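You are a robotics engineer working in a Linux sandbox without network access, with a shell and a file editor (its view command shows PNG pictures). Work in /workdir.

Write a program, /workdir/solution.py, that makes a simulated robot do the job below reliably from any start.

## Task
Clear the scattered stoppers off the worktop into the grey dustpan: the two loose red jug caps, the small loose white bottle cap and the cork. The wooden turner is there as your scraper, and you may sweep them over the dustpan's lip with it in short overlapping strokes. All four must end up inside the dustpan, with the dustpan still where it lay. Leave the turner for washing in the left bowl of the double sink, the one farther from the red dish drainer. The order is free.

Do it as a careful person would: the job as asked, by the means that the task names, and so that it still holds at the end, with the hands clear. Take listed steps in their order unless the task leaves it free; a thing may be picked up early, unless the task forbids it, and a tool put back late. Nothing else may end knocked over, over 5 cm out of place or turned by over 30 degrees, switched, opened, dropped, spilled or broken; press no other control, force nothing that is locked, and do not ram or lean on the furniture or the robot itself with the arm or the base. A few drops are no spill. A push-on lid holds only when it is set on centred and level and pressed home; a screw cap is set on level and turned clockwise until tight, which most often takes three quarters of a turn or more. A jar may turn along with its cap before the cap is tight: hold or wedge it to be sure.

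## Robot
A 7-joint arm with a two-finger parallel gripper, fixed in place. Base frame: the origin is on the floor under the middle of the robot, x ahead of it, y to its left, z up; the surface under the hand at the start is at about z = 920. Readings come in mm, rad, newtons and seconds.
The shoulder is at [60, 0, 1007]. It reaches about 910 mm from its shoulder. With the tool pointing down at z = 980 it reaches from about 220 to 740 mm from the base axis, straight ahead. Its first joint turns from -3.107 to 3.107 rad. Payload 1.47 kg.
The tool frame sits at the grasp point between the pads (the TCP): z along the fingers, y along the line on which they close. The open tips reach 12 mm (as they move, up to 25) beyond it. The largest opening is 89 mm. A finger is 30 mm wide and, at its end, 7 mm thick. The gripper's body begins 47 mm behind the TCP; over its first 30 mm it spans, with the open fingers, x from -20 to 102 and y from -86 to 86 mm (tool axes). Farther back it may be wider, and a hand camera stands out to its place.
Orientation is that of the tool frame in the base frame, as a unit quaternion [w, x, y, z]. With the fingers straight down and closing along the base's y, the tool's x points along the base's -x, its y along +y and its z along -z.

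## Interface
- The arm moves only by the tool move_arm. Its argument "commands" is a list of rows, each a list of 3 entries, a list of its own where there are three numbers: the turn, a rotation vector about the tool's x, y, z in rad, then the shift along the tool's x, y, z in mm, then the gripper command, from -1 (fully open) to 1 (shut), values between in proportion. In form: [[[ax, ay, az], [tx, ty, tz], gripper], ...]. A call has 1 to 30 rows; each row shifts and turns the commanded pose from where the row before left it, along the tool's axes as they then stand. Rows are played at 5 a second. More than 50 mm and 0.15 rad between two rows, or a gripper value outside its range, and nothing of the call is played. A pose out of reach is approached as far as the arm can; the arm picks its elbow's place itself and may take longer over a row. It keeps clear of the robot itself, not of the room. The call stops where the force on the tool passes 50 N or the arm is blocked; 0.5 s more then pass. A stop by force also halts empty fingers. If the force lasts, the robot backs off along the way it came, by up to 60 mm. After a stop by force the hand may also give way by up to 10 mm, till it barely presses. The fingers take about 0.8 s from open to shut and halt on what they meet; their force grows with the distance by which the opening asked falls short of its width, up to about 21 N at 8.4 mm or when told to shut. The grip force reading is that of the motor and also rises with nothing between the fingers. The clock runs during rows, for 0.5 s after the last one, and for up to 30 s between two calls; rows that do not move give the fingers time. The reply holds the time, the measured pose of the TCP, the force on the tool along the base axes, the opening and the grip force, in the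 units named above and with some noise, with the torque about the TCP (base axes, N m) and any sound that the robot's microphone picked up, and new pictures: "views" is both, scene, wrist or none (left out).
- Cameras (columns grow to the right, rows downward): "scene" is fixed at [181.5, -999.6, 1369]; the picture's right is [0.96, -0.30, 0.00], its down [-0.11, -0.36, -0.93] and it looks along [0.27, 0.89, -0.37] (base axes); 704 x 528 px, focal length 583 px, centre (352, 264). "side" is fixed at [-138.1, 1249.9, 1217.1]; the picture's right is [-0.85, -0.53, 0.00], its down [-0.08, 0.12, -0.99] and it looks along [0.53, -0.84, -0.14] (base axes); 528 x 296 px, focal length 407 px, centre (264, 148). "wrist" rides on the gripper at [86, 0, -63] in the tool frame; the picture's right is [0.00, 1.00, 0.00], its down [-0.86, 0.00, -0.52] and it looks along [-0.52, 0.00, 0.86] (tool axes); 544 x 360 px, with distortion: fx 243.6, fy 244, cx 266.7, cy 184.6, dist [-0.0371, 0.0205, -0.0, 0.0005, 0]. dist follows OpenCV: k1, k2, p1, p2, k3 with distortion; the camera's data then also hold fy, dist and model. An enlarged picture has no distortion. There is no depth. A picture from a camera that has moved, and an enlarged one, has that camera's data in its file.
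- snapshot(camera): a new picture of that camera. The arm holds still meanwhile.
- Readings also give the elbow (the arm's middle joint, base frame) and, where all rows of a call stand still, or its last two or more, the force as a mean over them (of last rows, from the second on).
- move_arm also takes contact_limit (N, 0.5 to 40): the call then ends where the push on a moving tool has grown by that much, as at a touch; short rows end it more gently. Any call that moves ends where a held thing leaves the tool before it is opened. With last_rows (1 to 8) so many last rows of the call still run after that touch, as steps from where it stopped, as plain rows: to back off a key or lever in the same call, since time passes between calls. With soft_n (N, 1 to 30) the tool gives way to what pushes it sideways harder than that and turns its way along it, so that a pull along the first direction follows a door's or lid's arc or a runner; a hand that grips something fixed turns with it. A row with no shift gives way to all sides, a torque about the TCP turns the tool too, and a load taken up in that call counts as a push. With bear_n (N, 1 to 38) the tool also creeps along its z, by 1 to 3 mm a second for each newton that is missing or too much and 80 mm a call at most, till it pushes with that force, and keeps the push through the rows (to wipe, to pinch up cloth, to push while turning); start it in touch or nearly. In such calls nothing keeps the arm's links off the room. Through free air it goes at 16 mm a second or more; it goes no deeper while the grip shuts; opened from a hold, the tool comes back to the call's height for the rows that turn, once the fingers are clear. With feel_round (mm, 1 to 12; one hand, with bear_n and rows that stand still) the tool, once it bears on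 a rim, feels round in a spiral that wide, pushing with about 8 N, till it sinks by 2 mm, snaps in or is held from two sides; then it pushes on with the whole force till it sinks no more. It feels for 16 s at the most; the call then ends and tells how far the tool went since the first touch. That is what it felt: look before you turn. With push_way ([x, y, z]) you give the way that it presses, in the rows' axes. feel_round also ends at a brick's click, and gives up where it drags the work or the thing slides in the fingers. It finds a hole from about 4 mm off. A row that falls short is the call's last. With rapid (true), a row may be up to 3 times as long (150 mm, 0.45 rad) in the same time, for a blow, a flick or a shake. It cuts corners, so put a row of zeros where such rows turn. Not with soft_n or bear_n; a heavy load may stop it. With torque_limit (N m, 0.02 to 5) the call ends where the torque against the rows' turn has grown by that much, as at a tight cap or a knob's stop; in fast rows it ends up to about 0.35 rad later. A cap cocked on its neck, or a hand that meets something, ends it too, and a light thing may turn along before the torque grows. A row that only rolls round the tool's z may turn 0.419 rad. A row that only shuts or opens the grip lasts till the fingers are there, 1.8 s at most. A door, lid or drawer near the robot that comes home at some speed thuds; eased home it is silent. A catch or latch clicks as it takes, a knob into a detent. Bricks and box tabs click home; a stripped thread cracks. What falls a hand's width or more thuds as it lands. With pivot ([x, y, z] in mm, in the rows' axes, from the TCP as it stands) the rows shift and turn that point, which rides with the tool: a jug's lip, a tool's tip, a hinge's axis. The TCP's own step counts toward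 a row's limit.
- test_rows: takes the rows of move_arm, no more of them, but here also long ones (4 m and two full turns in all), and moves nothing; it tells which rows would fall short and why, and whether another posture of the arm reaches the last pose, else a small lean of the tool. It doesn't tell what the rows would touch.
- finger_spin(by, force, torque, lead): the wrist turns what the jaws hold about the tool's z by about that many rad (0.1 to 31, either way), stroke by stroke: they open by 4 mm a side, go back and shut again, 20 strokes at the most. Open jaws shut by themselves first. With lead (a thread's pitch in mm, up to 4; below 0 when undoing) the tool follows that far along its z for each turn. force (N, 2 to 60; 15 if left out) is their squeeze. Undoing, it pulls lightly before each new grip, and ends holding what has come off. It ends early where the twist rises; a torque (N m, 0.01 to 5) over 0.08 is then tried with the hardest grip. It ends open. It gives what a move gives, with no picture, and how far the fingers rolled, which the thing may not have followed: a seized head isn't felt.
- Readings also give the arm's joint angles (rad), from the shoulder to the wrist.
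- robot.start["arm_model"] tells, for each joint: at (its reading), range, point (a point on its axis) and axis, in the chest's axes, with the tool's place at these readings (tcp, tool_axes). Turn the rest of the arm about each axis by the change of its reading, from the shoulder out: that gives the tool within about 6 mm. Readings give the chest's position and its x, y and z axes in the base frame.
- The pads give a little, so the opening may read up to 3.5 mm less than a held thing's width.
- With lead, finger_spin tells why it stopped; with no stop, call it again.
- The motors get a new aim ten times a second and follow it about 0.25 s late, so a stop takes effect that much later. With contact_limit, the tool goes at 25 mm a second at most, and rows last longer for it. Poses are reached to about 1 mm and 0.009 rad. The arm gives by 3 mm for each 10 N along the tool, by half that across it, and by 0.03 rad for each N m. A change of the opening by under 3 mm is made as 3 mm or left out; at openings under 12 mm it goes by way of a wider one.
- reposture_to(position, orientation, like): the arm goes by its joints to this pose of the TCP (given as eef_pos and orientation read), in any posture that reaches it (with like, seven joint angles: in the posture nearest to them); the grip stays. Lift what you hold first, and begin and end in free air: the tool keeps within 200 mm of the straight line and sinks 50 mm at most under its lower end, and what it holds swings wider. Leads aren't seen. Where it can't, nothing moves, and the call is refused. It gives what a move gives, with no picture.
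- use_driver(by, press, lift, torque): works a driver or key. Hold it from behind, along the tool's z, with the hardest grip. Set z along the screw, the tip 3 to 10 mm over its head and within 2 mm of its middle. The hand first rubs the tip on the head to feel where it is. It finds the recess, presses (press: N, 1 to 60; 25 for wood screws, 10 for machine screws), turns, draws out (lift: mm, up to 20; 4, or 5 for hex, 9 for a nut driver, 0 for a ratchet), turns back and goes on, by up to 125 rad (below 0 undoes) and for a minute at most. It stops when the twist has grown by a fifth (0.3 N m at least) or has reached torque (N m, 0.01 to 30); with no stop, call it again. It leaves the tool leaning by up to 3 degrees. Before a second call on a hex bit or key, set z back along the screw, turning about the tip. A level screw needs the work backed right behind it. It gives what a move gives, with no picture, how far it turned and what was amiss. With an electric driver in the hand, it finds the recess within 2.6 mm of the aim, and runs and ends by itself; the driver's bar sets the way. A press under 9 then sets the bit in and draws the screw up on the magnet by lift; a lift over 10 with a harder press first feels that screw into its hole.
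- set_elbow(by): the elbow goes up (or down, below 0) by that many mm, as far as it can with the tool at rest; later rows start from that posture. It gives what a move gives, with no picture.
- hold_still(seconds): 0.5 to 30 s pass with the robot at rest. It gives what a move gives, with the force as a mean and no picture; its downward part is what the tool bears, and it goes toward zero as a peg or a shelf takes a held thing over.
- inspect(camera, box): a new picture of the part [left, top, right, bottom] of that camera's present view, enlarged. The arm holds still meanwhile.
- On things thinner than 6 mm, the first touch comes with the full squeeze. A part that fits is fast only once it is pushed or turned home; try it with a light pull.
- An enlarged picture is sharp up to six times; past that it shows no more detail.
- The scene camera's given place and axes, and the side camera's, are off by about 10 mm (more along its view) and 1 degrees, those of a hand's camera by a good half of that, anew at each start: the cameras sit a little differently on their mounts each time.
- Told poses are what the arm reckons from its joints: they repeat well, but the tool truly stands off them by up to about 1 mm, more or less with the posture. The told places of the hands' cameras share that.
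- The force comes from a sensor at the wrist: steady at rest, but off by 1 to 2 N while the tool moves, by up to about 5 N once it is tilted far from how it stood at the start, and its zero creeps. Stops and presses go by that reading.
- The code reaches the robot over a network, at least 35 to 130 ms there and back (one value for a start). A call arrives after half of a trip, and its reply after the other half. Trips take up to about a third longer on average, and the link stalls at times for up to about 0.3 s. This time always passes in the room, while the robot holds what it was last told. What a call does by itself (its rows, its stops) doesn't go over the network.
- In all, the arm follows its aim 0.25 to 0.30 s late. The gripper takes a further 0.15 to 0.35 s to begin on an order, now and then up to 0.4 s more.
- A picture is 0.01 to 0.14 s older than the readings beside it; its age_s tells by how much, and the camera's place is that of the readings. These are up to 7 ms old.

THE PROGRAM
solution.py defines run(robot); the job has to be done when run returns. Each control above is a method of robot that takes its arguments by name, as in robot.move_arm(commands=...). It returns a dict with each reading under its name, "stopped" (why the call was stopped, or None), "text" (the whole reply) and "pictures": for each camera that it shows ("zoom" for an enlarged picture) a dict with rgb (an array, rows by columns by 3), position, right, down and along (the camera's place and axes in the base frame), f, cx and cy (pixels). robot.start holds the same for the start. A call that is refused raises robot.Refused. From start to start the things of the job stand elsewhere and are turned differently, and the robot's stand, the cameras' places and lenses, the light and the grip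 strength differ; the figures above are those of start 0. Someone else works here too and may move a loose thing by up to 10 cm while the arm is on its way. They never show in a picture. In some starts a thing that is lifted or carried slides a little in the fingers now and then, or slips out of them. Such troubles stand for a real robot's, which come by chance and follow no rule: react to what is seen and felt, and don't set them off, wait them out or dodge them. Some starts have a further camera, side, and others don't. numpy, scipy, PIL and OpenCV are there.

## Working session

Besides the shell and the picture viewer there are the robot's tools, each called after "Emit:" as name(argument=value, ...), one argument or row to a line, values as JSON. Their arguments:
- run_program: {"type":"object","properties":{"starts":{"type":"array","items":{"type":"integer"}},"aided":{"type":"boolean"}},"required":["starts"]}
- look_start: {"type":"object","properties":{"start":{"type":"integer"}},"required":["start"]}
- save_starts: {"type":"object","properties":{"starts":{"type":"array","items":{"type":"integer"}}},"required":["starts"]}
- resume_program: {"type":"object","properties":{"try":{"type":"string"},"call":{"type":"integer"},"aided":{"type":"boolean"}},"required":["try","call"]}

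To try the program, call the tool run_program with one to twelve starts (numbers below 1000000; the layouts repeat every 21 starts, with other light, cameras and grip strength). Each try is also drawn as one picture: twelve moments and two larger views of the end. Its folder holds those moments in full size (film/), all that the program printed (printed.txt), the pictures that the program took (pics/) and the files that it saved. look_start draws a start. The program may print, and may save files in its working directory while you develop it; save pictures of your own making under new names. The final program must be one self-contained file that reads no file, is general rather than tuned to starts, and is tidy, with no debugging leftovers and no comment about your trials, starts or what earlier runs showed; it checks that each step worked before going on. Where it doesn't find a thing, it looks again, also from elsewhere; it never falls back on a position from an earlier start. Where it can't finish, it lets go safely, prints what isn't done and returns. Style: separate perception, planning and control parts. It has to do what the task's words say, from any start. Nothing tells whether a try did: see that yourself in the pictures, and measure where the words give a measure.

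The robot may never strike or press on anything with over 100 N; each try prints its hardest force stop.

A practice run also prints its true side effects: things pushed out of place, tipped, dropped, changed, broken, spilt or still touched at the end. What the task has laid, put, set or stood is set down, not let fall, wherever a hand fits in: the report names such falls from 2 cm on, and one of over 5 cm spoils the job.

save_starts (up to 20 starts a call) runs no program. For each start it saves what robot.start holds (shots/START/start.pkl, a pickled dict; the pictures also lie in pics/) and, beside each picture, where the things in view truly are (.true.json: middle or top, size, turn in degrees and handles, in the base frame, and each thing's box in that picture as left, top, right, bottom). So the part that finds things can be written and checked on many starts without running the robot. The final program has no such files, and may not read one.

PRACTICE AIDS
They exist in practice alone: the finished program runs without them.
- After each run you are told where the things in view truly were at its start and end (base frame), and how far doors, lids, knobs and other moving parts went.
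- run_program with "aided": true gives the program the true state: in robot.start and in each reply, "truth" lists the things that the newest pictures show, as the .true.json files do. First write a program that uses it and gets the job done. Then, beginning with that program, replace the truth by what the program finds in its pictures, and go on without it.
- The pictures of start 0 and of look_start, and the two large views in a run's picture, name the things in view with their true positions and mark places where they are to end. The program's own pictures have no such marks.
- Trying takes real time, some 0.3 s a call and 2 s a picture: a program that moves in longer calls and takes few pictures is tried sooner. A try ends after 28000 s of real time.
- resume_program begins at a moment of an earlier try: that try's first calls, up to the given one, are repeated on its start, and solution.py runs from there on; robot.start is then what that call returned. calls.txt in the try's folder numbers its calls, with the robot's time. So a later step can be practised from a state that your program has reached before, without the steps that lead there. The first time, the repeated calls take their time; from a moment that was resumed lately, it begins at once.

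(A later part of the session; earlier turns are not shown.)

```bash
cd /workdir && cat src/a_shapes.py src/b_perception.py
```

```text
"""Clear the stoppers into the dustpan and leave the turner in the left sink bowl.

The hand camera looks the worktop over, and known outlines are fitted to its pictures.
The dustpan may face any way, so each stopper is lifted and set down inside it.  The
turner is slid across the bowl's corner, where the fingers get well round its handle,
and is lowered from there to the bowl's floor.

Parts: shapes, perception, planning, control.  Lengths are in mm and angles in rad.
"""
from contextlib import suppress
from dataclasses import dataclass, replace
from functools import cached_property
from itertools import combinations, islice, product
from typing import Callable

import cv2
import numpy as np
from scipy import ndimage, optimize
from scipy.spatial import cKDTree
from scipy.spatial.transform import Rotation


class Setback(Exception):
    """A step did not work out and has to be thought over again."""


# ----------------------------------------------------------------------------
# Shapes of the hand and of the things
# ----------------------------------------------------------------------------

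TOP = 920.0             # height of the worktop
WORKSPACE = (-300.0, -950.0), (1100.0, 1050.0)
BACK_STRIP = 545.0      # from the front edge to the things that stand along the wall
TALL = 300.0            # taken as the height of whatever else stands on the worktop
WIDE_OPEN = 88.8

# Colour channels: weights on (lightness, red over green, green over blue).
DARK = (-1.0, 0.0, 0.0)
RED = (0.0, 1.0, -1.0)
TAN = (0.0, 1.0, 1.0)
WHITE = (1.0, 0.0, -1.0)
BLUE = (0.0, -1.0, -1.0)
WOOD = (-0.5, 2.0, -1.0)


def tip_depth(opening, lean=0.0):
    """How far the fingers' lowest corner lies under the TCP; they swing on 55 mm links."""
    length = np.sqrt(55.0 ** 2 - (opening / 2 - 9.0) ** 2) - 29.8
    return length * np.cos(lean) + 15.0 * np.sin(lean)


def hand_boxes(opening):
    """The hand as boxes [box, (low, high), xyz] in tool axes; the first four are the fingers."""
    gap, tip = opening / 2, tip_depth(opening)
    links = min(86.0, gap + 50)
    return np.array([
        [(-16, gap, -45), (16, gap + 14, tip)],
        [(-16, -gap - 14, -45), (16, -gap, tip)],
        [(-16, gap, tip - 70), (16, gap + 28, tip - 44)],
        [(-16, -gap - 28, tip - 70), (16, -gap, tip - 44)],
        [(-16, -links, -95), (16, links, tip - 62)],
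        [(-27, -52, -90), (27, 52, -47)],
        [(-38, -52, -150), (38, 52, -90)],
        [(-56, -18, -127), (-30, 18, -80)],
        [(30, -18, -125), (110, 18, -47)],
        [(-40, -40, -300), (40, 40, -150)],
    ], float)


def wrapped(angle):
    return (angle + np.pi) % (2 * np.pi) - np.pi


def direction(angle):
    return np.array([np.cos(angle), np.sin(angle), 0.0])


def corners(box):
    return np.array(list(product(*box.T)))


def spaced(a, b, step):
    """Points from a to b, at most step apart, both ends included."""
    a, b = np.array(a, float), np.array(b, float)
    return np.linspace(a, b, int(np.ceil(np.linalg.norm(b - a) / step)) + 1)


def edge(points, colour, contrast, foot=None, step=10.0):
    """Samples of a line of (x, y, z) points that has the thing on its left.

    A sample is: top point, foot point, outward normal, colour weights.  The
    foot is the height at which the outline shows when its wall faces the camera.
    """
    samples = []
        line = spaced(a, b, step)
        normal = np.array([b[1] - a[1], a[0] - b[0], 0.0])
        normal /= np.linalg.norm(normal)
        for top in (line[1:] + line[:-1]) / 2:
            low = top if foot is None else (top[0], top[1], foot)
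            samples.append([top, low, normal, np.divide(colour, contrast)])
    return np.array(samples)


def round_edge(top_radius, foot_radius, height, foot, colour, contrast):
    normals = [direction(angle) for angle in np.arange(24) * np.pi / 12]
    return np.array([[n * top_radius + (0, 0, height), n * foot_radius + (0, 0, foot),
                      n, np.divide(colour, contrast)] for n in normals])


def rounded_box(half_x, half_y, radius):
    """Closed counter-clockwise outline that starts in the middle of its -y side."""
    points = [(0.0, -half_y, 0.0)]
    for quarter, (sx, sy) in enumerate([(1, -1), (1, 1), (-1, 1), (-1, -1)]):
        for a in (quarter - 1 + np.linspace(0, 1, 6)) * np.pi / 2:
            points.append((sx * (half_x - radius) + radius * np.cos(a),
                           sy * (half_y - radius) + radius * np.sin(a), 0.0))
    return np.array(points + points[:1])


def wall(points, bottom=0.0, step=8.0):
    """Points that cover the upright wall under a line of (x, y, z) points."""
    return np.vstack([spaced(top, (top[0], top[1], bottom), 1.5 * step)
                      for a, b in zip(points, points[1:]) for top in spaced(a, b, step)])


@dataclass(eq=False)
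class Shape:
    """A kind of thing, in its own axes with z = 0 at its underside."""
    name: str
    outline: np.ndarray     # edge samples to fit in the pictures
    level: float            # height at which the outline is sought
    min_score: float
    solid: np.ndarray       # surface points to keep clear of
    width: float = 0.0      # between the fingers
    tint: Callable = lambda light, red, yellow: True    # test for the colour of its middle
    is_round: bool = False
    blur: float = 3.0       # how far an edge may lie off the outline


def disc(name, radius, height, outline, level, min_score, tint):
    ring = [(radius * np.cos(a), radius * np.sin(a), height) for a in np.arange(13) * np.pi / 6]
    return Shape(name, outline, level, min_score, wall(ring), 2 * radius, tint, True, 2.0)


RED_CAP = disc("red cap", 22.3, 14, round_edge(22, 22, 14, 0, RED, 25), 9, 0.55,
               lambda light, red, yellow: red > 25 and yellow < 0.4 * red)
WHITE_CAP = disc("white cap", 16, 16, round_edge(15.5, 15.5, 16, 16, WHITE, 18), 16, 0.72,
                 lambda light, red, yellow: light > 460 and abs(red) < 12 and abs(yellow) < 11)
CORK = disc("cork", 12, 30, round_edge(9.7, 12, 30, 0, TAN, 18), 15, 0.45,
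            lambda light, red, yellow: light > 375 and yellow > 20 and 0.35 < red / yellow < 1)
STOPPERS = {RED_CAP: 2, WHITE_CAP: 1, CORK: 1}
PLUG = disc("sink plug", 35, 20, round_edge(35, 35, 5, 0, DARK, 40), 5, 0.6,
            lambda light, red, yellow: light < 450)

# The turner's x runs from its handle to its blade.
TURNER_RIM = [(x, y, 6) for x, y in [(-148, -9.5), (51, -7), (90, -34), (146, -34), (146, 34),
                                     (90, 34), (51, 7), (-148, 9.5), (-148, -9.5)]]
TURNER = Shape("turner", edge(TURNER_RIM, WOOD, 25, foot=0), 5, 0.55, wall(TURNER_RIM), 20.0)
TO_MOVE = {**STOPPERS, TURNER: 1}

# The dustpan's x runs from its handle to its dark lip.
PAN_RIM = [(158, 122, 4), (5, 122, 52), (-47, 122, 49), (-47, -122, 49), (5, -122, 52),
           (158, -122, 4)]
PAN_HANDLE = [(-47, 11, 52), (-171, 10, 58), (-171, -10, 58), (-47, -11, 52)]
PAN_LIP = [(124, -120, 3), (170, -120, 1), (170, 120, 1), (124, 120, 3), (124, -120, 3)]
PAN_FLOOR = (-44.0, 124.0, 119.0)   # back, front, half width
DUSTPAN = Shape(
    "dustpan",
    np.vstack([edge(PAN_LIP, DARK, 35), edge(PAN_RIM, BLUE, 15, foot=0, step=16),
               edge(PAN_HANDLE, BLUE, 15, step=16)]),
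    2, 0.5,
    np.vstack([wall(PAN_RIM), wall(np.add(PAN_HANDLE, (0, 0, 6)), bottom=40),
               spaced((-35, -118, 49), (-35, 118, 49), 8)]),
    tint=lambda light, red, yellow: light < 535 and abs(red) < 12 and -14 < yellow < 9)

# The left bowl's x runs from the worktop's front edge to the wall, and the
# other bowl lies on its -y side.
BOWL_FLOOR = TOP - 215.0
BRIDGE = (-125.0, 116.0)    # middle of a turner that lies across the bowl's front corner
BOWL_RIM = rounded_box(192, 184, 85)
SINK_RIM = np.vstack([[(192, -480, 0)], BOWL_RIM[7:19], [(-192, -480, 0)]]) + (0, 7, -30)
TAP = [(265, -209, 190), (80, -63, 190), (104, -33, 190), (289, -179, 190)]
BOWL = Shape(
    "left sink bowl", edge(SINK_RIM, BLUE, 10, foot=0, step=16), -15, 0.45,
    np.vstack([wall(rounded_box(175, 165, 75) - (0, 0, 20), bottom=BOWL_FLOOR - TOP, step=12),
               wall(TAP, bottom=85, step=12)]),
    blur=8.0)


@dataclass(eq=False)
class Thing:
    """A shape at a place."""
    shape: Shape
    xy: np.ndarray
    yaw: float = 0.0
    z: float = TOP          # of its underside
    score: float = 1.0      # how sure the sighting is

    def axes(self):
        c, s = np.cos(self.yaw), np.sin(self.yaw)
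        return np.array([[c, -s, 0.0], [s, c, 0.0], [0.0, 0.0, 1.0]])

    def world(self, points):
        return np.asarray(points, float) @ self.axes().T + (*self.xy, self.z)

    def local(self, xy):
        return (np.asarray(xy, float) - self.xy) @ self.axes()[:2, :2]

    def solid(self):
        return self.world(self.shape.solid)


def distance(a, b):
    return float(np.linalg.norm(a.xy - b.xy))


def differs(a, b, shift, turn):
    """Whether two things' places differ by more than that shift or that turn."""
    return distance(a, b) > shift or not a.shape.is_round and abs(wrapped(a.yaw - b.yaw)) > turn


# ----------------------------------------------------------------------------
# Perception
# ----------------------------------------------------------------------------

def tool_frame(reading):
    w, x, y, z = reading["orientation"]
    return np.array(reading["eef_pos"], float), Rotation.from_quat([x, y, z, w]).as_matrix()


class View:
    """A picture of the hand camera, with its geometry and colour channels."""

    def __init__(self, picture, reading, mount, load=None):
        self.rgb = np.ascontiguousarray(picture["rgb"])
        self.told_place = np.array(picture["position"], float)
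        self.told_axes = Rotation.from_matrix(np.column_stack(
            [picture["right"], picture["down"], picture["along"]])).as_matrix()
        self.lens = np.array([[picture["f"], 0, picture["cx"]],
                              [0, picture.get("fy", picture["f"]), picture["cy"]], [0, 0, 1.0]])
        self.dist = np.array(picture.get("dist", np.zeros(5)), float)
        tcp, axes = tool_frame(reading)
        parts = [corners(box + [[-3], [3]]) for box in hand_boxes(reading["gripper_width"])[:4]]
        self.in_front = [part @ axes.T + tcp for part in parts + ([] if load is None else [load])]
        red, green, blue = cv2.split(100 * np.log(self.rgb.astype(np.float32) + 12))
        self.colour = cv2.merge([(red + green + blue) / 3, red - green, green - blue])
        self.remount(mount)
        self.mask_hand()

    def remount(self, mount):
        """Correct the told pose by a turn (0:3) and a shift (3:6) in camera axes."""
        self.axes = self.told_axes @ Rotation.from_rotvec(mount[:3]).as_matrix()
        self.place = self.told_place + self.told_axes @ mount[3:]

    def mask_hand(self):
        self.unhidden = np.full(self.rgb.shape[:2], 255, np.uint8)
        for part in self.in_front:
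            cv2.fillConvexPoly(self.unhidden, cv2.convexHull(self.pixels(part).astype(np.int32)), 0)

    def pixels(self, points):
        local = (points - self.place) @ self.axes
        x, y = (np.clip(local[..., i] / np.maximum(local[..., 2], 1.0), -3, 3) for i in (0, 1))
        k1, k2, p1, p2, k3 = self.dist
        r2 = x * x + y * y
        gain = 1 + r2 * (k1 + r2 * (k2 + r2 * k3))
        u = x * gain + 2 * p1 * x * y + p2 * (r2 + 2 * x * x)
        v = y * gain + 2 * p2 * x * y + p1 * (r2 + 2 * y * y)
        return np.stack([self.lens[0, 0] * u + self.lens[0, 2],
                         self.lens[1, 1] * v + self.lens[1, 2]], -1).astype(np.float32)

    def rays(self, pixels):
        flat = cv2.undistortPoints(np.reshape(pixels, (-1, 1, 2)), self.lens, self.dist)
        return np.c_[flat.reshape(-1, 2), np.ones(len(flat))]

    def cast(self, rays, z):
        """Where rays in camera axes meet a level plane."""
        way = rays @ self.axes.T
        return self.place[:2] + way[:, :2] * ((z - self.place[2]) / way[:, 2:])

    def sample(self, points):
        """Colours at a 2-D array of points, and which of them are in sight."""
        pixels = self.pixels(points)
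        return (cv2.remap(self.colour, pixels, None, cv2.INTER_LINEAR),
                cv2.remap(self.unhidden, pixels, None, cv2.INTER_LINEAR) == 255)


def match_worktop(views):
    """Rays to the same specks of the worktop: (view, rays, view, rays) for each pair."""
    sift, matcher = cv2.SIFT_create(1200, contrastThreshold=0.015), cv2.BFMatcher()
    found = []
    for view in views:
        grey = cv2.cvtColor(view.rgb, cv2.COLOR_RGB2GRAY)
        keys, marks = sift.detectAndCompute(grey, view.unhidden)
        if len(keys) >= 30:
            rays = view.rays([key.pt for key in keys])
            found.append((view, rays, marks, view.cast(rays, TOP).astype(np.float32)))
    pairs = []
    for (view_a, rays_a, marks_a, xy_a), (view_b, rays_b, marks_b, xy_b) in combinations(found, 2):
        near = np.hypot(*(xy_a[:, None, i] - xy_b[None, :, i] for i in (0, 1))) < 35
        best_two = matcher.knnMatch(marks_a, marks_b, 2, mask=near.astype(np.uint8))
        good = [m[0] for m in best_two
                if len(m) == 2 and m[0].distance < min(0.7 * m[1].distance, 250)]
        if len(good) < 12:
            continue
        a, b = np.array([(m.queryIdx, m.trainIdx) for m in good]).T
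        agree = cv2.estimateAffine2D(xy_a[a], xy_b[b], ransacReprojThreshold=1.5)[1].ravel() > 0
        if agree.sum() >= 12:
            some = np.flatnonzero(agree)[::1 + agree.sum() // 60]
            pairs.append((view_a, rays_a[a[some]], view_b, rays_b[b[some]]))
    return pairs


def calibrate(views):
    """Find how the camera sits on its mount, so that the views agree on the worktop."""
    pairs = match_worktop(views)
    usual = np.array([0.01, 0.01, 0.01, 5.0, 5.0, 5.0])

    def misfit(mount):
        for view in views:
            view.remount(mount)
        return np.concatenate([mount / usual] + [(a.cast(rays_a, TOP) - b.cast(rays_b, TOP)).ravel()
                                                 for a, rays_a, b, rays_b in pairs])

    mount = optimize.least_squares(misfit, np.zeros(6), loss="soft_l1", x_scale=usual).x
    for view in views:
        view.remount(mount)
        view.mask_hand()
    return mount


class Grid:
    """A level raster; columns run along x and rows along y."""

    def __init__(self, low, high, step):
        self.low, self.step = np.array(low, float), step
        self.xy = np.dstack(np.meshgrid(*(np.arange(a, b, step) for a, b in zip(low, high))))

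    def look(self, view, z):
        return view.sample(np.dstack([self.xy, np.full(self.xy.shape[:2], z)]))

    def under(self, points):
        """The cells under the hull of the points."""
        hull = cv2.convexHull(np.round((points[:, :2] - self.low) / self.step).astype(np.int32))
        return cv2.fillConvexPoly(np.zeros(self.xy.shape[:2], np.uint8), hull, 1) > 0

    def grown(self, mask, by):
        size = 2 * int(round(abs(by) / self.step)) + 1
< truncated lines 349-359 >
..., 0, 2)
    top, foot, normal = thing.world(top), thing.world(foot), normal @ thing.axes().T
    offsets = thing.shape.blur * np.array([0.6, 1.3, 2.4, -0.6, -1.3, -2.4])[:, None, None]
    total, seen = 0.0, 0
    for view in views:
        facing = ((view.place - top) * normal).sum(1, keepdims=True) > 0
        values, ok = view.sample(np.where(facing, foot, top) + offsets * normal)
        ok = ok.all(0)
        if ok.mean() > share / 3:
            values = (values * colour).sum(2)[:, ok]
            total += np.tanh(values[3:] - values[:3]).mean(0).sum()
            seen += ok.sum()
    return total / max(seen, share * len(top))


def refine(thing, views, share=0.75):
    """The thing, moved to where its outline fits the views best."""
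    reach = np.abs(thing.shape.outline[:, 0]).max()
    count = 2 if thing.shape.is_round else 3
    views = [view for view in views if outline_score(thing, [view], share) != 0]

    def moved(by):
        return replace(thing, xy=thing.xy + by[:2], yaw=thing.yaw + by[2:].sum() / reach)

    fit = optimize.minimize(
        lambda by: -outline_score(moved(by), views, share), np.zeros(count), method="Nelder-Mead",
        options={"initial_simplex": 2 * thing.shape.blur * np.eye(count + 1, count, -1),
                 "xatol": 0.3, "fatol": 0.01})
    return replace(moved(fit.x), score=-fit.fun)


def edge_field(colour, blur, views, grid, z):
    """The mean over the views of the colour's slope along x and y, levelled off at 1."""
    total, seen = 0.0, 0.0
    for view in views:
        values, ok = grid.look(view, z)
        ok = grid.grown(ok, -2 * blur)
        smooth = cv2.GaussianBlur(values @ colour.astype(np.float32), (0, 0), blur / grid.step)
        slope = np.array(np.gradient(smooth, grid.step / (3 * blur)))[::-1]
        total, seen = total + ok * slope / np.sqrt(1 + (slope ** 2).sum(0)), seen + ok
    return (total / np.maximum(seen, 1)).astype(np.float32)


def edge_votes(shape, views, grid, z):
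    """For each cell, how well a flat outline there fits the colour edges, and at which yaw."""
    parts = [(shape.outline[(shape.outline[:, 3] == colour).all(1)],
              edge_field(colour, shape.blur, views, grid, z))
             for colour in np.unique(shape.outline[:, 3], axis=0)]
    half = int(np.linalg.norm(shape.outline[:, 0, :2], axis=1).max() / grid.step) + 2
    best, best_yaw = np.full(grid.xy.shape[:2], -np.inf), np.zeros(grid.xy.shape[:2])
    for yaw in np.radians(np.arange(-180, 180, 4)):
        axes, votes = Thing(shape, np.zeros(2), yaw).axes(), 0.0
        for outline, field in parts:
            columns, rows = np.round(outline[:, 0] @ axes.T / grid.step + half).astype(int).T[:2]
            for slope, inward in zip(field, -(outline[:, 2] @ axes.T).T):
                kernel = np.zeros((2 * half + 1, 2 * half + 1), np.float32)
                np.add.at(kernel, (rows, columns), inward)
                votes = votes + cv2.filter2D(slope, -1, kernel, borderType=cv2.BORDER_CONSTANT)
        best_yaw[votes > best] = yaw
        best = np.maximum(best, votes)
    return best, best_yaw


def spot_votes(shape, views, grid, z):
    """For each cell, how much a spot of the shape's size and colour stands out there."""
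    radius = shape.width / 2 / grid.step
    ring = np.round((1.3 * radius + 4 / grid.step) * shape.outline[::3, 2, :2]).astype(int)
    colour = shape.outline[0, 3].astype(np.float32)
    total, seen = 0.0, 0.0
    for view in views:
        values, ok = grid.look(view, z)
        ok = grid.grown(ok, -shape.width / 2)
        spot = cv2.GaussianBlur(values @ colour, (0, 0), 0.35 * radius)
        around = np.sort([np.roll(spot, shift, (0, 1)) for shift in ring], axis=0)[-2]
        total, seen = total + ok * np.tanh(np.maximum(spot - around, 0) / 2), seen + ok
    return total / np.maximum(seen, 1.0), np.zeros(grid.xy.shape[:2])


def has_own_colour(thing, views):
    """Whether the middle of the thing has the tint of its kind in a view that shows it."""
    middle = thing.world(thing.shape.solid * (0.4, 0.4, 0.0) + (0, 0, thing.shape.level))[None]
    return any(ok.mean() > 0.5 and thing.shape.tint(*np.median(values[ok], axis=0))
               for values, ok in (view.sample(middle) for view in views))


def find(shape, views, area, allowed, z=TOP):
    """Things of that shape which the views show in the area (two corners), the best first."""
    grid = Grid(*area, min(6.0, 1.3 * shape.blur))
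    vote = spot_votes if shape.is_round else edge_votes
    votes, yaws = vote(shape, views, grid, z + shape.level)
    peaks = votes == ndimage.maximum_filter(votes, int(24 / grid.step))
    peaks &= votes > 0.2 * votes.max()
    order = np.argsort(-votes[peaks])
    guesses = (Thing(shape, xy, yaw, z)
               for xy, yaw in zip(grid.xy[peaks][order], yaws[peaks][order]))
    likely = (guess for guess in guesses if allowed(guess) and has_own_colour(guess, views))
    fits = (refine(guess, views) for guess in islice(likely, 8))
    return distinct(ranked(fit for fit in fits if fit.score >= shape.min_score))


def ranked(things):
    return sorted(things, key=lambda thing: -thing.score)


def distinct(things):
    """The things, less those that overlap an earlier one."""
    kept = []
    for thing in things:
        if all(distance(thing, other) > (20 if thing.shape.is_round else 200) for other in kept):
            kept.append(thing)
    return kept


def find_again(thing, view):
    """A large thing in a close view, or None.  Little may show, so its known place is favoured."""
    known = replace(thing, score=outline_score(thing, [view], share=0.1))
    others = find(thing.shape, [view], (thing.xy - 320, thing.xy + 320),
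                  lambda other: distance(other, thing) < 160, thing.z)
    fits = [known] + [refine(guess, [view], share=0.3) for guess in [thing, *others]]
    best = max(fits, key=lambda fit: fit.score + 0.15 * (fit is known))
    return best if best.score >= thing.shape.min_score else None


def has_slid(turner, view):
    """Whether the turner fits the view better at some other place along its length."""
    offsets = np.arange(-120, 121, 5)
    moved = (replace(turner, xy=turner.world((x, 0, 0))[:2]) for x in offsets)
    scores = np.array([outline_score(thing, [view], share=0.1) for thing in moved])
    return scores.max() > scores[np.abs(offsets) <= 10].max() + 0.07


def find_front(views, bowl):
    """The bowl's x of the worktop's front edge, where it gets dark toward the robot."""
    robot_x = bowl.local((0, 0))[0]
    x, y = np.meshgrid(np.arange(robot_x + 100, -200, 2.0), np.arange(-300, 900, 10.0))
    points = bowl.world(np.dstack([x, y, np.zeros_like(x)]))
    rise = 0.0
    for view in views:
        values, ok = view.sample(points)
        step = np.tanh((values[:, 4:, 0] - values[:, :-4, 0]) / 50)
        rise = rise + (step * (ok[:, 4:] & ok[:, :-4])).sum(0)
    return x[0, 2 + np.argmax(rise)]


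def off_colour(views, grid, worktop):
    """Cells of the worktop whose hue is not the stone's, in the mean over the views."""
    total, seen = np.zeros(worktop.shape), np.zeros(worktop.shape)
    for view in views:
        values, ok = grid.look(view, TOP)
        ok = grid.grown(ok, -8) & worktop
        if ok.sum() > 300:
            hue = cv2.GaussianBlur(values[..., 2] - 1.6 * values[..., 1], (0, 0), 1.0)
            total, seen = total + ok * np.clip(hue - np.median(hue[ok]), -40, 40), seen + ok
    hue = total / np.maximum(seen, 1)
    return grid.patches(hue > 13, 12) | grid.patches(hue < -16, 45)


def in_plain_view(thing, view):
    steep = np.linalg.norm(view.place[:2] - thing.xy) < 0.6 * (view.place[2] - thing.z)
    return steep and view.sample(thing.world(thing.shape.solid * (1.4, 1.4, 1.0))[None])[1].all()


class Scene:
    """Where the things are.  For each shape all sightings are kept, the surest first."""

    def __init__(self):
        self.bowl = None
        self.front = 0.0        # the bowl's x of the worktop's front edge
        self.first_pan = None   # the dustpan as it lay when first seen
        self.sightings = {shape: [] for shape in (DUSTPAN, *TO_MOVE, PLUG)}
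        self.clutter = np.zeros((0, 3))

    @property
    def pan(self):
        return next(iter(self.sightings[DUSTPAN]), None)

    def note(self, shape, things):
        """Add sightings; they replace the old ones that they overlap."""
        self.sightings[shape] = ranked(distinct(things + self.sightings[shape]))

    def forget(self, thing):
        if thing in self.sightings[thing.shape]:
            self.sightings[thing.shape].remove(thing)

    def depth(self, xy):
        """How far a point lies behind the worktop's front edge."""
        return self.bowl.local(xy)[..., 0] - self.front

    def over_sink(self, xy):
        x, y = np.moveaxis(self.bowl.local(xy), -1, 0)
        return (np.abs(x) < 188) & (-600 < y) & (y < 182)

    def on_worktop(self, thing):
        ends = thing.world([(-135, 0, 0), (135, 0, 0)])[:, :2]
        spans = thing.shape is TURNER and not self.over_sink(ends).any()
        borne = spans or not self.over_sink(thing.xy)
        return borne and -15 < self.depth(thing.xy) < BACK_STRIP + 15

    def across_corner(self, turner):
        """The turner as it would lie across the bowl's corner, turned as little as may be."""
        turn = wrapped(2 * (self.bowl.yaw + np.pi / 4 - turner.yaw)) / 2
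        return Thing(TURNER, self.bowl.world((*BRIDGE, 0))[:2], turner.yaw + turn)

    def needs_shift(self, thing):
        """Whether it is the turner, lying where the fingers can't get down past its handle."""
        return thing.shape is TURNER and differs(thing, self.across_corner(thing), 10, 0.12)

    def in_bowl(self, thing):
        return thing.z == BOWL_FLOOR and np.all(np.abs(self.bowl.local(thing.xy)) < 160)

    def in_pan(self, thing):
        (x, y), (back, front, side) = self.pan.local(thing.xy), PAN_FLOOR
        return back < x < front - thing.shape.width / 2 and abs(y) < side

    def is_cleared(self, thing):
        if thing.shape is TURNER:
            return self.in_bowl(thing)
        return self.pan is not None and self.in_pan(thing)

    def things(self):
        """The surest sightings of the stoppers and the turner."""
        return [thing for shape, count in TO_MOVE.items()
                for thing in self.sightings[shape][:count]]

    def waiting(self):
        """The things that are still to be moved and have a known place to go to."""
        return [thing for thing in self.things()
                if not self.is_cleared(thing) and (thing.shape is TURNER or self.pan is not None)]

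    def undone(self):
        """The shape of each thing that is not known to be where it belongs."""
        cleared = [thing.shape for thing in self.things() if self.is_cleared(thing)]
        return [shape for shape, count in TO_MOVE.items()
                for _ in range(count - cleared.count(shape))]

    def faults(self):
        """What keeps the job from being done, in words."""
        faults = [f"the {shape.name} is not in the {(DUSTPAN if shape.is_round else BOWL).name}"
                  for shape in self.undone()]
        if self.pan and differs(self.pan, self.first_pan, 50, np.radians(30)):
            faults.append("the dustpan is not where it lay")
        return faults

    def obstacles(self, but, ignored):
        """Points on all that is to be kept clear of, but for one thing and some shapes."""
        solids = [thing.solid() for shape, known in self.sightings.items() if shape not in ignored
                  for thing in known if thing is not but]
        return np.vstack([self.clutter, *solids] + ([self.bowl.solid()] if self.bowl else []))

    def survey(self, views):
        """Take in views of the whole worktop; older sightings now rank last."""
        if self.bowl is None:
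            bowls = find(BOWL, views, WORKSPACE, lambda bowl: bowl.local((0, 0))[0] < -250)
            if not bowls:
                raise Setback("the sink was not seen")
            self.bowl, self.front = bowls[0], find_front(views, bowls[0])
        for shape in (DUSTPAN, *TO_MOVE):
            found = find(shape, views, WORKSPACE, self.on_worktop)
            self.sightings[shape] = [replace(thing, score=0.0) for thing in self.sightings[shape]]
            if found and not shape.is_round:
                found, self.sightings[shape] = found[:1], []
            self.note(shape, found)
        overhead = sorted(views, key=lambda view: np.linalg.norm(view.place[:2] - self.bowl.xy))[:2]
        for shape in (TURNER, PLUG):
            self.note(shape, find(shape, overhead, (self.bowl.xy - 350, self.bowl.xy + 350),
                                  self.in_bowl, BOWL_FLOOR)[:1])
        self.first_pan = self.first_pan or self.pan
        self.map_clutter(views)

    def map_clutter(self, views):
        """Fence off the strip along the wall and whatever else stands on the worktop."""
        grid = Grid(*WORKSPACE, 4.0)
        depth, taken = self.depth(grid.xy), np.zeros(grid.xy.shape[:2], bool)
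        for thing in self.things() + self.sightings[DUSTPAN][:1]:
            taken |= grid.under(thing.solid())
        worktop = (depth > 25) & (depth < BACK_STRIP + 100) & ~self.over_sink(grid.xy)
        standing = off_colour(views, grid, worktop)
        blocked = grid.grown(standing & ~taken, 22) | (depth > BACK_STRIP) & ~grid.grown(taken, 30)
        fence = grid.xy[blocked & ~grid.grown(blocked, -4)]
        fence = fence[np.unique(np.round(fence / 14), axis=0, return_index=True)[1]]
        heights = np.arange(TOP, TOP + TALL + 1, 20)
        self.clutter = np.array([(x, y, z) for x, y in fence for z in heights]).reshape(-1, 3)

    def review(self, view, subject):
        """Take in a close view of the subject; gives it as now seen, or None."""
        twins = [thing for thing in self.sightings[subject.shape] if thing is not subject]
        if subject.shape is not DUSTPAN:
            self.forget(subject)
        if subject.z == TOP:
            self.review_stoppers(view, subject)
        if subject.shape.is_round:
            fresh = [thing for thing in self.sightings[subject.shape]
                     if all(distance(thing, twin) > 20 for twin in twins)]
            return min(fresh, key=lambda thing: distance(thing, subject), default=None)
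        if seen := find_again(subject, view):
            self.sightings[subject.shape] = [seen]
        return seen

    def review_stoppers(self, view, subject):
        """Seek the stoppers round the subject anew."""
        for shape in STOPPERS:
            for thing in list(self.sightings[shape]):
                if distance(thing, subject) < 130 and in_plain_view(thing, view):
                    self.forget(thing)
            found = find(shape, [view], (subject.xy - 240, subject.xy + 240), self.on_worktop)
            self.note(shape, [thing for thing in found if thing.score > shape.min_score + 0.1])
```

```bash
cd /workdir && cat src/c_planning.py
```

```text
# ----------------------------------------------------------------------------
# Planning
# ----------------------------------------------------------------------------

AMPLE = 16.0            # leeway that is worth no further search
LEAST = 3.0             # leeway below which a thing is not taken or put
WAY_MARGIN = 28.0       # room wanted on the way between two places
LOOK_HEIGHT = 105.0
CARRY_HEIGHT = 40.0
NEAR_HEIGHT = 34.0      # from here down the hand feels for a touch
LAST_STRETCH = 12.0     # the last part of a descent, which is upright and slow
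TIP_GAP = 0.5           # between the shut fingertips and what the held thing lay on
SKIM = 1.5              # how far the turner is raised to be slid along
DEEP_GRIP = 12.5        # how far the fingertips reach under the turner for the way down
TAKE_SPARE = 26.0       # by this the jaws are wider than a thing that they go round
RELEASE_SPARE = 14.0
MAST = (-106.0, 155.0)  # the post on the robot's stand
PAN_SLOTS = np.array([(16, -57), (16, 57), (64, -38), (64, 38)])


@dataclass(eq=False)
class Pose:
    """The fingers close along a level line and lean forward, toward the heading."""
    at: np.ndarray
    heading: float
    lean: float

    @cached_property
    def axes(self):
        return Rotation.from_euler("ZYX", [self.heading, -self.lean, np.pi]).as_matrix()

    def raised(self, by):
        return replace(self, at=self.at + (0, 0, by))

    def backed(self, by):
        return replace(self, at=self.at - by * self.axes[:, 2])


def pose_of(at, axes):
    return Pose(at, np.arctan2(axes[0, 1], -axes[1, 1]), np.arctan2(axes[2, 0], -axes[2, 2]))


class Arm:
    """The arm's geometry.  Its third joint is kept at zero, so the elbow stays on top."""
    FREE = [0, 1, 3, 4, 5, 6]

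    def __init__(self, start):
        model = start["arm_model"]
        chest, turn = np.array(start["chest position"]), np.array(start["chest axes"])
        self.zero, self.limits = np.array(model["at"]), np.array(model["range"]) + (0.1, -0.1)
        self.limits[1, 0] = -0.75       # keeps the upper arm from leaning far back
        self.points, self.tcp = model["point"] @ turn + chest, model["tcp"] @ turn + chest
        self.ways = model["axis"] @ turn
        self.ways /= np.linalg.norm(self.ways, axis=1, keepdims=True)
        self.tool = Rotation.from_matrix((model["tool_axes"] @ turn).T).as_matrix()
        self.shoulder, elbow, wrist = self.points[[1, 3, 5]]
        self.length = np.linalg.norm(elbow - self.shoulder) + np.linalg.norm(wrist - elbow)
        offset = (self.tcp - wrist) @ self.tool
        self.wrist_back, self.wrist_aside = offset[2], np.hypot(*offset[:2])

    def forward(self, joints):
        """The TCP, the tool's axes, and a point and the axis of each joint."""
        turn, shift, points, ways = np.eye(3), np.zeros(3), [], []
        steps = Rotation.from_rotvec(self.ways * (joints - self.zero)[:, None]).as_matrix()
        for step, point, way in zip(steps, self.points, self.ways):
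            points.append(turn @ point + shift)
            ways.append(turn @ way)
            turn, shift = turn @ step, shift + turn @ (point - step @ point)
        return turn @ self.tcp + shift, turn @ self.tool, np.array(points), np.array(ways)

    @staticmethod
    def links(points):
        """The middle line of the arm, from the points of its joints."""
        return np.linspace(points[[1, 3, 5]], points[[3, 5, 6]], 8).reshape(-1, 3)

    def solve(self, pose):
        """Joint angles for the pose, or None."""
        bearing = self.bearing(pose.at)
        aside = wrapped(bearing - pose.heading)
        joints = np.array([bearing, 0.2, 0, 1.4, 0, 1.2 - pose.lean * np.cos(aside), aside])
        for _ in range(40):
            at, axes, points, ways = self.forward(joints)
            turn = Rotation.from_matrix(pose.axes @ axes.T).as_rotvec()
            error = np.r_[(pose.at - at) / 300, turn]
            if np.abs(error).max() < 1e-3:
                within = np.all((self.limits[:, 0] < joints) & (joints < self.limits[:, 1]))
                off_mast = np.linalg.norm(self.links(points)[:, :2] - MAST, axis=1).min() > 138
                return joints if within and off_mast else None
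            slope = np.vstack([np.cross(ways, at - points).T / 300, ways.T])[:, self.FREE]
            step = slope.T @ np.linalg.solve(slope @ slope.T + 1e-3 * np.eye(6), error)
            joints[self.FREE] += step * min(1.0, 0.4 / np.abs(step).max())
        return None

    def reaches(self, *poses):
        return all(self.solve(pose) is not None for pose in poses)

    def slack(self, pose):
        """How much farther the arm could stretch at the pose."""
        x, y, z = (pose.at - self.shoulder) @ pose.axes
        return self.length - np.hypot(np.hypot(x, y) - self.wrist_aside, z - self.wrist_back)

    def bearing(self, point):
        return np.arctan2(point[1] - self.shoulder[1], point[0] - self.shoulder[0])

    def around(self, bearing, radius, height):
        """A point by its place round the shoulder and its height over the worktop."""
        return np.array([*self.shoulder[:2], TOP + height]) + radius * direction(bearing)

    def drawn_in(self, pose, radius, height):
        """The pose, brought within that radius and up to that height."""
        radius = min(radius, np.linalg.norm(pose.at[:2] - self.shoulder[:2]))
        height = max(height, pose.at[2] - TOP)
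        return replace(pose, at=self.around(self.bearing(pose.at), radius, height))

    def high_pose(self, bearing, radius=480.0, lean=30.0):
        return Pose(self.around(bearing, radius, TALL + 60), bearing, np.radians(lean))


def survey_poses(arm, count, start):
    """High poses on an arc over the worktop, from its nearer end; they differ with the count."""
    bearings = np.radians(np.linspace(-69, 96, 11) - (0, 8, 4, 12)[count % 4])
    stands = [(500, 45), (440, 22)] if count % 2 == 0 else [(520, 42), (470, 30)]
    poses = [arm.high_pose(bearing, *stands[(index + count // 2) % 2])
             for index, bearing in enumerate(bearings)]
    return poses if arm.bearing(start.at) < bearings.mean() else poses[::-1]


@dataclass(eq=False)
class Hold:
    """How the hand sits on a thing."""
    lean: float
    turn: float         # the hand's heading less the thing's yaw
    along: float = 0.0  # where on the thing's x it is pinched
    depth: float = 0.0  # of the fingertips under the thing, where it lies over a hollow

    def pose(self, thing):
        heading, depth = thing.yaw + self.turn, self.depth if thing.z == TOP else 0.0
        at = thing.world((self.along, 0, tip_depth(thing.shape.width, self.lean) + TIP_GAP - depth))
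        return Pose(at - 10 * np.sin(self.lean) * direction(heading), heading, self.lean)

    def under(self, pose, shape):
        """The held thing, as if it lay on the worktop under the hand."""
        thing = Thing(shape, np.zeros(2), pose.heading - self.turn)
        return replace(thing, xy=(pose.at - self.pose(thing).at)[:2])

    def load(self, thing):
        """The thing's surface in tool axes."""
        pose = self.pose(thing)
        return (thing.solid() - pose.at) @ pose.axes


@dataclass(eq=False)
class Approach:
    """The way down to where a thing lies or is to lie."""
    thing: Thing
    hold: Hold
    hover: Pose
    above: Pose
    end: Pose
    leeway: float = -np.inf

    def free_part(self, start):
        """The way through free air, from the hover or, into the bowl, straight off its rim."""
        if self.thing.z == TOP:
            return [self.above.backed(NEAR_HEIGHT - LAST_STRETCH)]
        off_rim = start.raised(10.0)
        over_end = self.end.raised(off_rim.at[2] - self.end.at[2])
        return [off_rim, over_end, self.end.raised(NEAR_HEIGHT)]


@dataclass(eq=False)
class Shift:
    """The way on which the turner is slid to the bowl's corner."""
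    poses: list
    leeway: float


class Planner:
    """Plans for the scene as it stands, apart from the thing in hand."""

    def __init__(self, arm, scene, thing=None, whim=0.0, ignored=()):
        self.arm, self.scene, self.whim = arm, scene, whim
        self.points = scene.obstacles(thing, ignored)
        self.tree = cKDTree(self.points)

    def gap_to(self, points, limit):
        return self.tree.query(points, distance_upper_bound=limit)[0].min()

    def clearance(self, at, axes, opening, load=None):
        """The room round the hand and its load, up to the margin that is wanted."""
        local = (self.points[self.tree.query_ball_point(at - 130 * axes[:, 2], 215)] - at) @ axes
        boxes = hand_boxes(opening)
        outside = np.maximum(boxes[:, :1] - local, local - boxes[:, 1:]).clip(0)
        gap = np.linalg.norm(outside, axis=2).min(initial=WAY_MARGIN)
        return gap if load is None else min(gap, self.gap_to(load @ axes.T + at, WAY_MARGIN))

    def approach(self, thing, hold, height):
        """Its hover is that far back from the worktop, or as far as the arm reaches."""
        end = hold.pose(thing)
        above = end.raised(TOP - thing.z + LAST_STRETCH)
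        hovers = [above.backed(back) for back in np.arange(height, CARRY_HEIGHT - 11, -15)]
        hover = next((pose for pose in hovers if self.arm.slack(pose) > AMPLE), hovers[-1])
        return Approach(thing, hold, hover, above, end)

    def leeway(self, approach, spare, loaded):
        """The least of the room round the hand and the arm's spare reach, along the approach."""
        thing, hover, above, end = approach.thing, approach.hover, approach.above, approach.end
        least = min(self.arm.slack(hover), self.arm.slack(end))
        opening, load = thing.shape.width + spare, approach.hold.load(thing) if loaded else None
        for at, width in [(end.at, opening), (above.at, opening),
                          ((above.at + hover.at) / 2, opening), (hover.at, WIDE_OPEN)]:
            if least > 0:
                least = min(least, self.clearance(at, end.axes, width, load))
        return least

    def best(self, options, height, spare, loaded):
        """The approach with the most leeway for its cost, of the (cost, thing, hold) options."""
        chosen, merit = None, -np.inf
        jittered = [(cost + np.random.uniform(0, self.whim), *rest) for cost, *rest in options]
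        for cost, thing, hold in sorted(jittered, key=lambda option: option[0]):
            if AMPLE - cost <= merit:
                break
            approach = self.approach(thing, hold, height)
            approach.leeway = min(AMPLE, self.leeway(approach, spare, loaded))
            if (approach.leeway >= LEAST and approach.leeway - cost > merit
                    and self.arm.reaches(approach.hover, approach.end)):
                chosen, merit = approach, approach.leeway - cost
        return chosen

    def holds(self, thing):
        """Groups of (cost, thing, hold), plainest first; a group's holds suit the same places."""
        ahead = self.arm.bearing(thing.xy) - thing.yaw
        if thing.shape.is_round:
            asides = np.radians(range(-105, 106, 15))
            return [[(2 * abs(aside), thing, Hold(lean, ahead + aside)) for aside in asides]
                    for lean in np.radians([0, 10, 20, 25, 30, 35, 40, 45, 50])]
        turns = (0, np.pi) if np.cos(ahead) > 0 else (np.pi, 0)
        alongs, depth = ((28, 0, -40), 0.0) if self.scene.needs_shift(thing) else ((28,), DEEP_GRIP)
        return [[(0.0, thing, Hold(lean, turn, along, depth))]
                for along, lean, turn in product(alongs, np.radians([0, 15, 30]), turns)]

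    def pan_spots(self, thing):
        """Free spots on the pan's floor as (cost, xy); those that leave most room cost least."""
        taken = [(other.xy, (thing.shape.width + other.shape.width) / 2 + 6)
                 for other in self.scene.things() if other.shape.is_round and other is not thing]
        front = PAN_FLOOR[1] - 20 - thing.shape.width / 2
        for spot in product(np.arange(-8, front + 1, 12), range(-76, 77, 19)):
            xy = self.scene.pan.world((*spot, 0))[:2]
            if all(np.linalg.norm(xy - middle) > radius for middle, radius in taken):
                yield 0.15 * np.linalg.norm(PAN_SLOTS - spot, axis=1).min() + 0.02 * spot[0], xy

    def places(self, thing, hold):
        """Where the held thing may be left, as (cost, thing, hold)."""
        if thing.shape.is_round:
            for cost, xy in self.pan_spots(thing):
                for aside in np.radians(range(-80, 81, 20)):
                    yaw = self.arm.bearing(xy) + aside - hold.turn
                    yield cost + 1.5 * abs(aside), Thing(thing.shape, xy, yaw), hold
        else:
            for x, y in product(range(-60, 41, 20), repeat=2):
                xy = self.scene.bowl.world((x, y, 0))[:2]
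                for turn in np.radians(range(-90, 91, 15)):
                    cost = 0.03 * np.hypot(x, y) + 4 * abs(turn)
                    yield cost, Thing(TURNER, xy, thing.yaw + turn, BOWL_FLOOR), hold

    def put(self, thing, hold):
        """How to set the thing down where it belongs."""
        height = LOOK_HEIGHT if thing.shape.is_round else CARRY_HEIGHT + 5
        return self.best(self.places(thing, hold), height, RELEASE_SPARE, loaded=True)

    def leeway_along(self, poses, opening, load):
        """The least room and spare reach on straight lines through the poses."""
        joints = [self.arm.solve(pose) for pose in poses]
        if any(angles is None for angles in joints) or np.abs(np.diff(joints, axis=0)).max() > 2.5:
            return -np.inf
        between = [Pose(at, heading, a.lean) for a, b in zip(poses, poses[1:]) for at, heading
                   in zip(np.linspace(a.at, b.at, 12), np.linspace(a.heading, b.heading, 12))]
        return min(min(self.arm.slack(pose), self.clearance(pose.at, pose.axes, opening, load))
                   for pose in between)

    def shift(self, turner, hold):
        """A way to the corner on which the turner can't tip into the bowl; low if it may be."""
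        goal, left = self.scene.across_corner(turner), self.scene.bowl.axes()[:2, 1]
        dock, chosen = replace(goal, xy=goal.xy + 100 * left), Shift([], LEAST)
        for height, aside, share in product((SKIM, 75.0), (0, 60, 120), (0.5, 0.0, 1.0)):
            via = Thing(TURNER, (turner.xy + dock.xy) / 2 + aside * left,
                        turner.yaw + share * (goal.yaw - turner.yaw))
            stops = [(turner, height), (via, height), (dock, height),
                     (dock, SKIM), (goal, SKIM), (goal, 0.0)]
            poses = [hold.pose(thing).raised(by) for thing, by in stops]
            leeway = min(AMPLE, self.leeway_along(poses, TURNER.width, hold.load(turner)))
            if leeway > chosen.leeway + (6 if chosen.poses else 0):
                chosen = Shift(poses, leeway)
            if chosen.leeway > AMPLE - 6:
                break
        return chosen if chosen.poses else None

    def take(self, thing):
        """How to take the thing, such that it can also be left level where it goes next."""
        chosen, most = None, -np.inf
        onward = self.shift if self.scene.needs_shift(thing) else self.put
        for holds in self.holds(thing):
            take = self.best(holds, LOOK_HEIGHT, TAKE_SPARE, loaded=False)
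            then = take and take.leeway > most + 1 and onward(thing, take.hold)
            if then and min(take.leeway, then.leeway) > most + 1:
                chosen, most = take, min(take.leeway, then.leeway)
            if most > AMPLE - 4:
                break
        return chosen

    def overlook(self, thing):
        """A pose from which the hand camera has the thing and its surroundings in view."""
        poses = [Pose(np.array([*thing.xy, TOP]), self.arm.bearing(thing.xy), lean).backed(back)
                 for back, lean in product((210, 160, 260), np.radians([30, 40, 20, 10, 0]))]
        return next((pose for pose in poses if self.arm.slack(pose) > 8 and self.arm.reaches(pose)
                     and self.clearance(pose.at, pose.axes, WIDE_OPEN) > AMPLE), None)

    def risk(self, start, goal, opening, load):
        """The cost of a straight move in joint space: lack of room, and height under a load."""
        total = 0.0
        for joints in np.linspace(start, goal, 2 + int(np.abs(goal - start).max() / 0.03))[1:]:
            at, axes, points, _ = self.arm.forward(joints)
            gap = min(self.clearance(at, axes, opening, load), at[2] - 35 - TOP,
                      self.gap_to(self.arm.links(points), 100) - 60)
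            total += max(WAY_MARGIN - gap, 0) ** 3
            if load is not None:
                total += 4 * max(60 - self.scene.depth(at[:2]), 0) + 0.2 * (at[2] - TOP)
        return total

    def route(self, joints, goal, opening, load):
        """Joint angles that lead to the goal: straight if there is room, else higher or closer."""
        start, last = pose_of(*self.arm.forward(joints)[:2]), self.arm.solve(goal)
        if last is None:
            raise Setback("a pose is out of reach")
        detours = [[]]
        for height, radius in product((75, 120, 180, TALL + 60), (900, 600, 520, 440)):
            vias = [self.arm.solve(self.arm.drawn_in(end, radius, height)) for end in (start, goal)]
            if all(via is not None for via in vias):
                detours.append(vias)
        chosen, least = None, np.inf
        for index, detour in enumerate(detours):
            way, cost = [joints, *detour, last], 150.0 * index
            if cost >= least:
                break
            cost += sum(self.risk(a, b, opening, load) for a, b in zip(way, way[1:]))
            if cost < least:
                chosen, least = way[1:], cost
        return chosen
```

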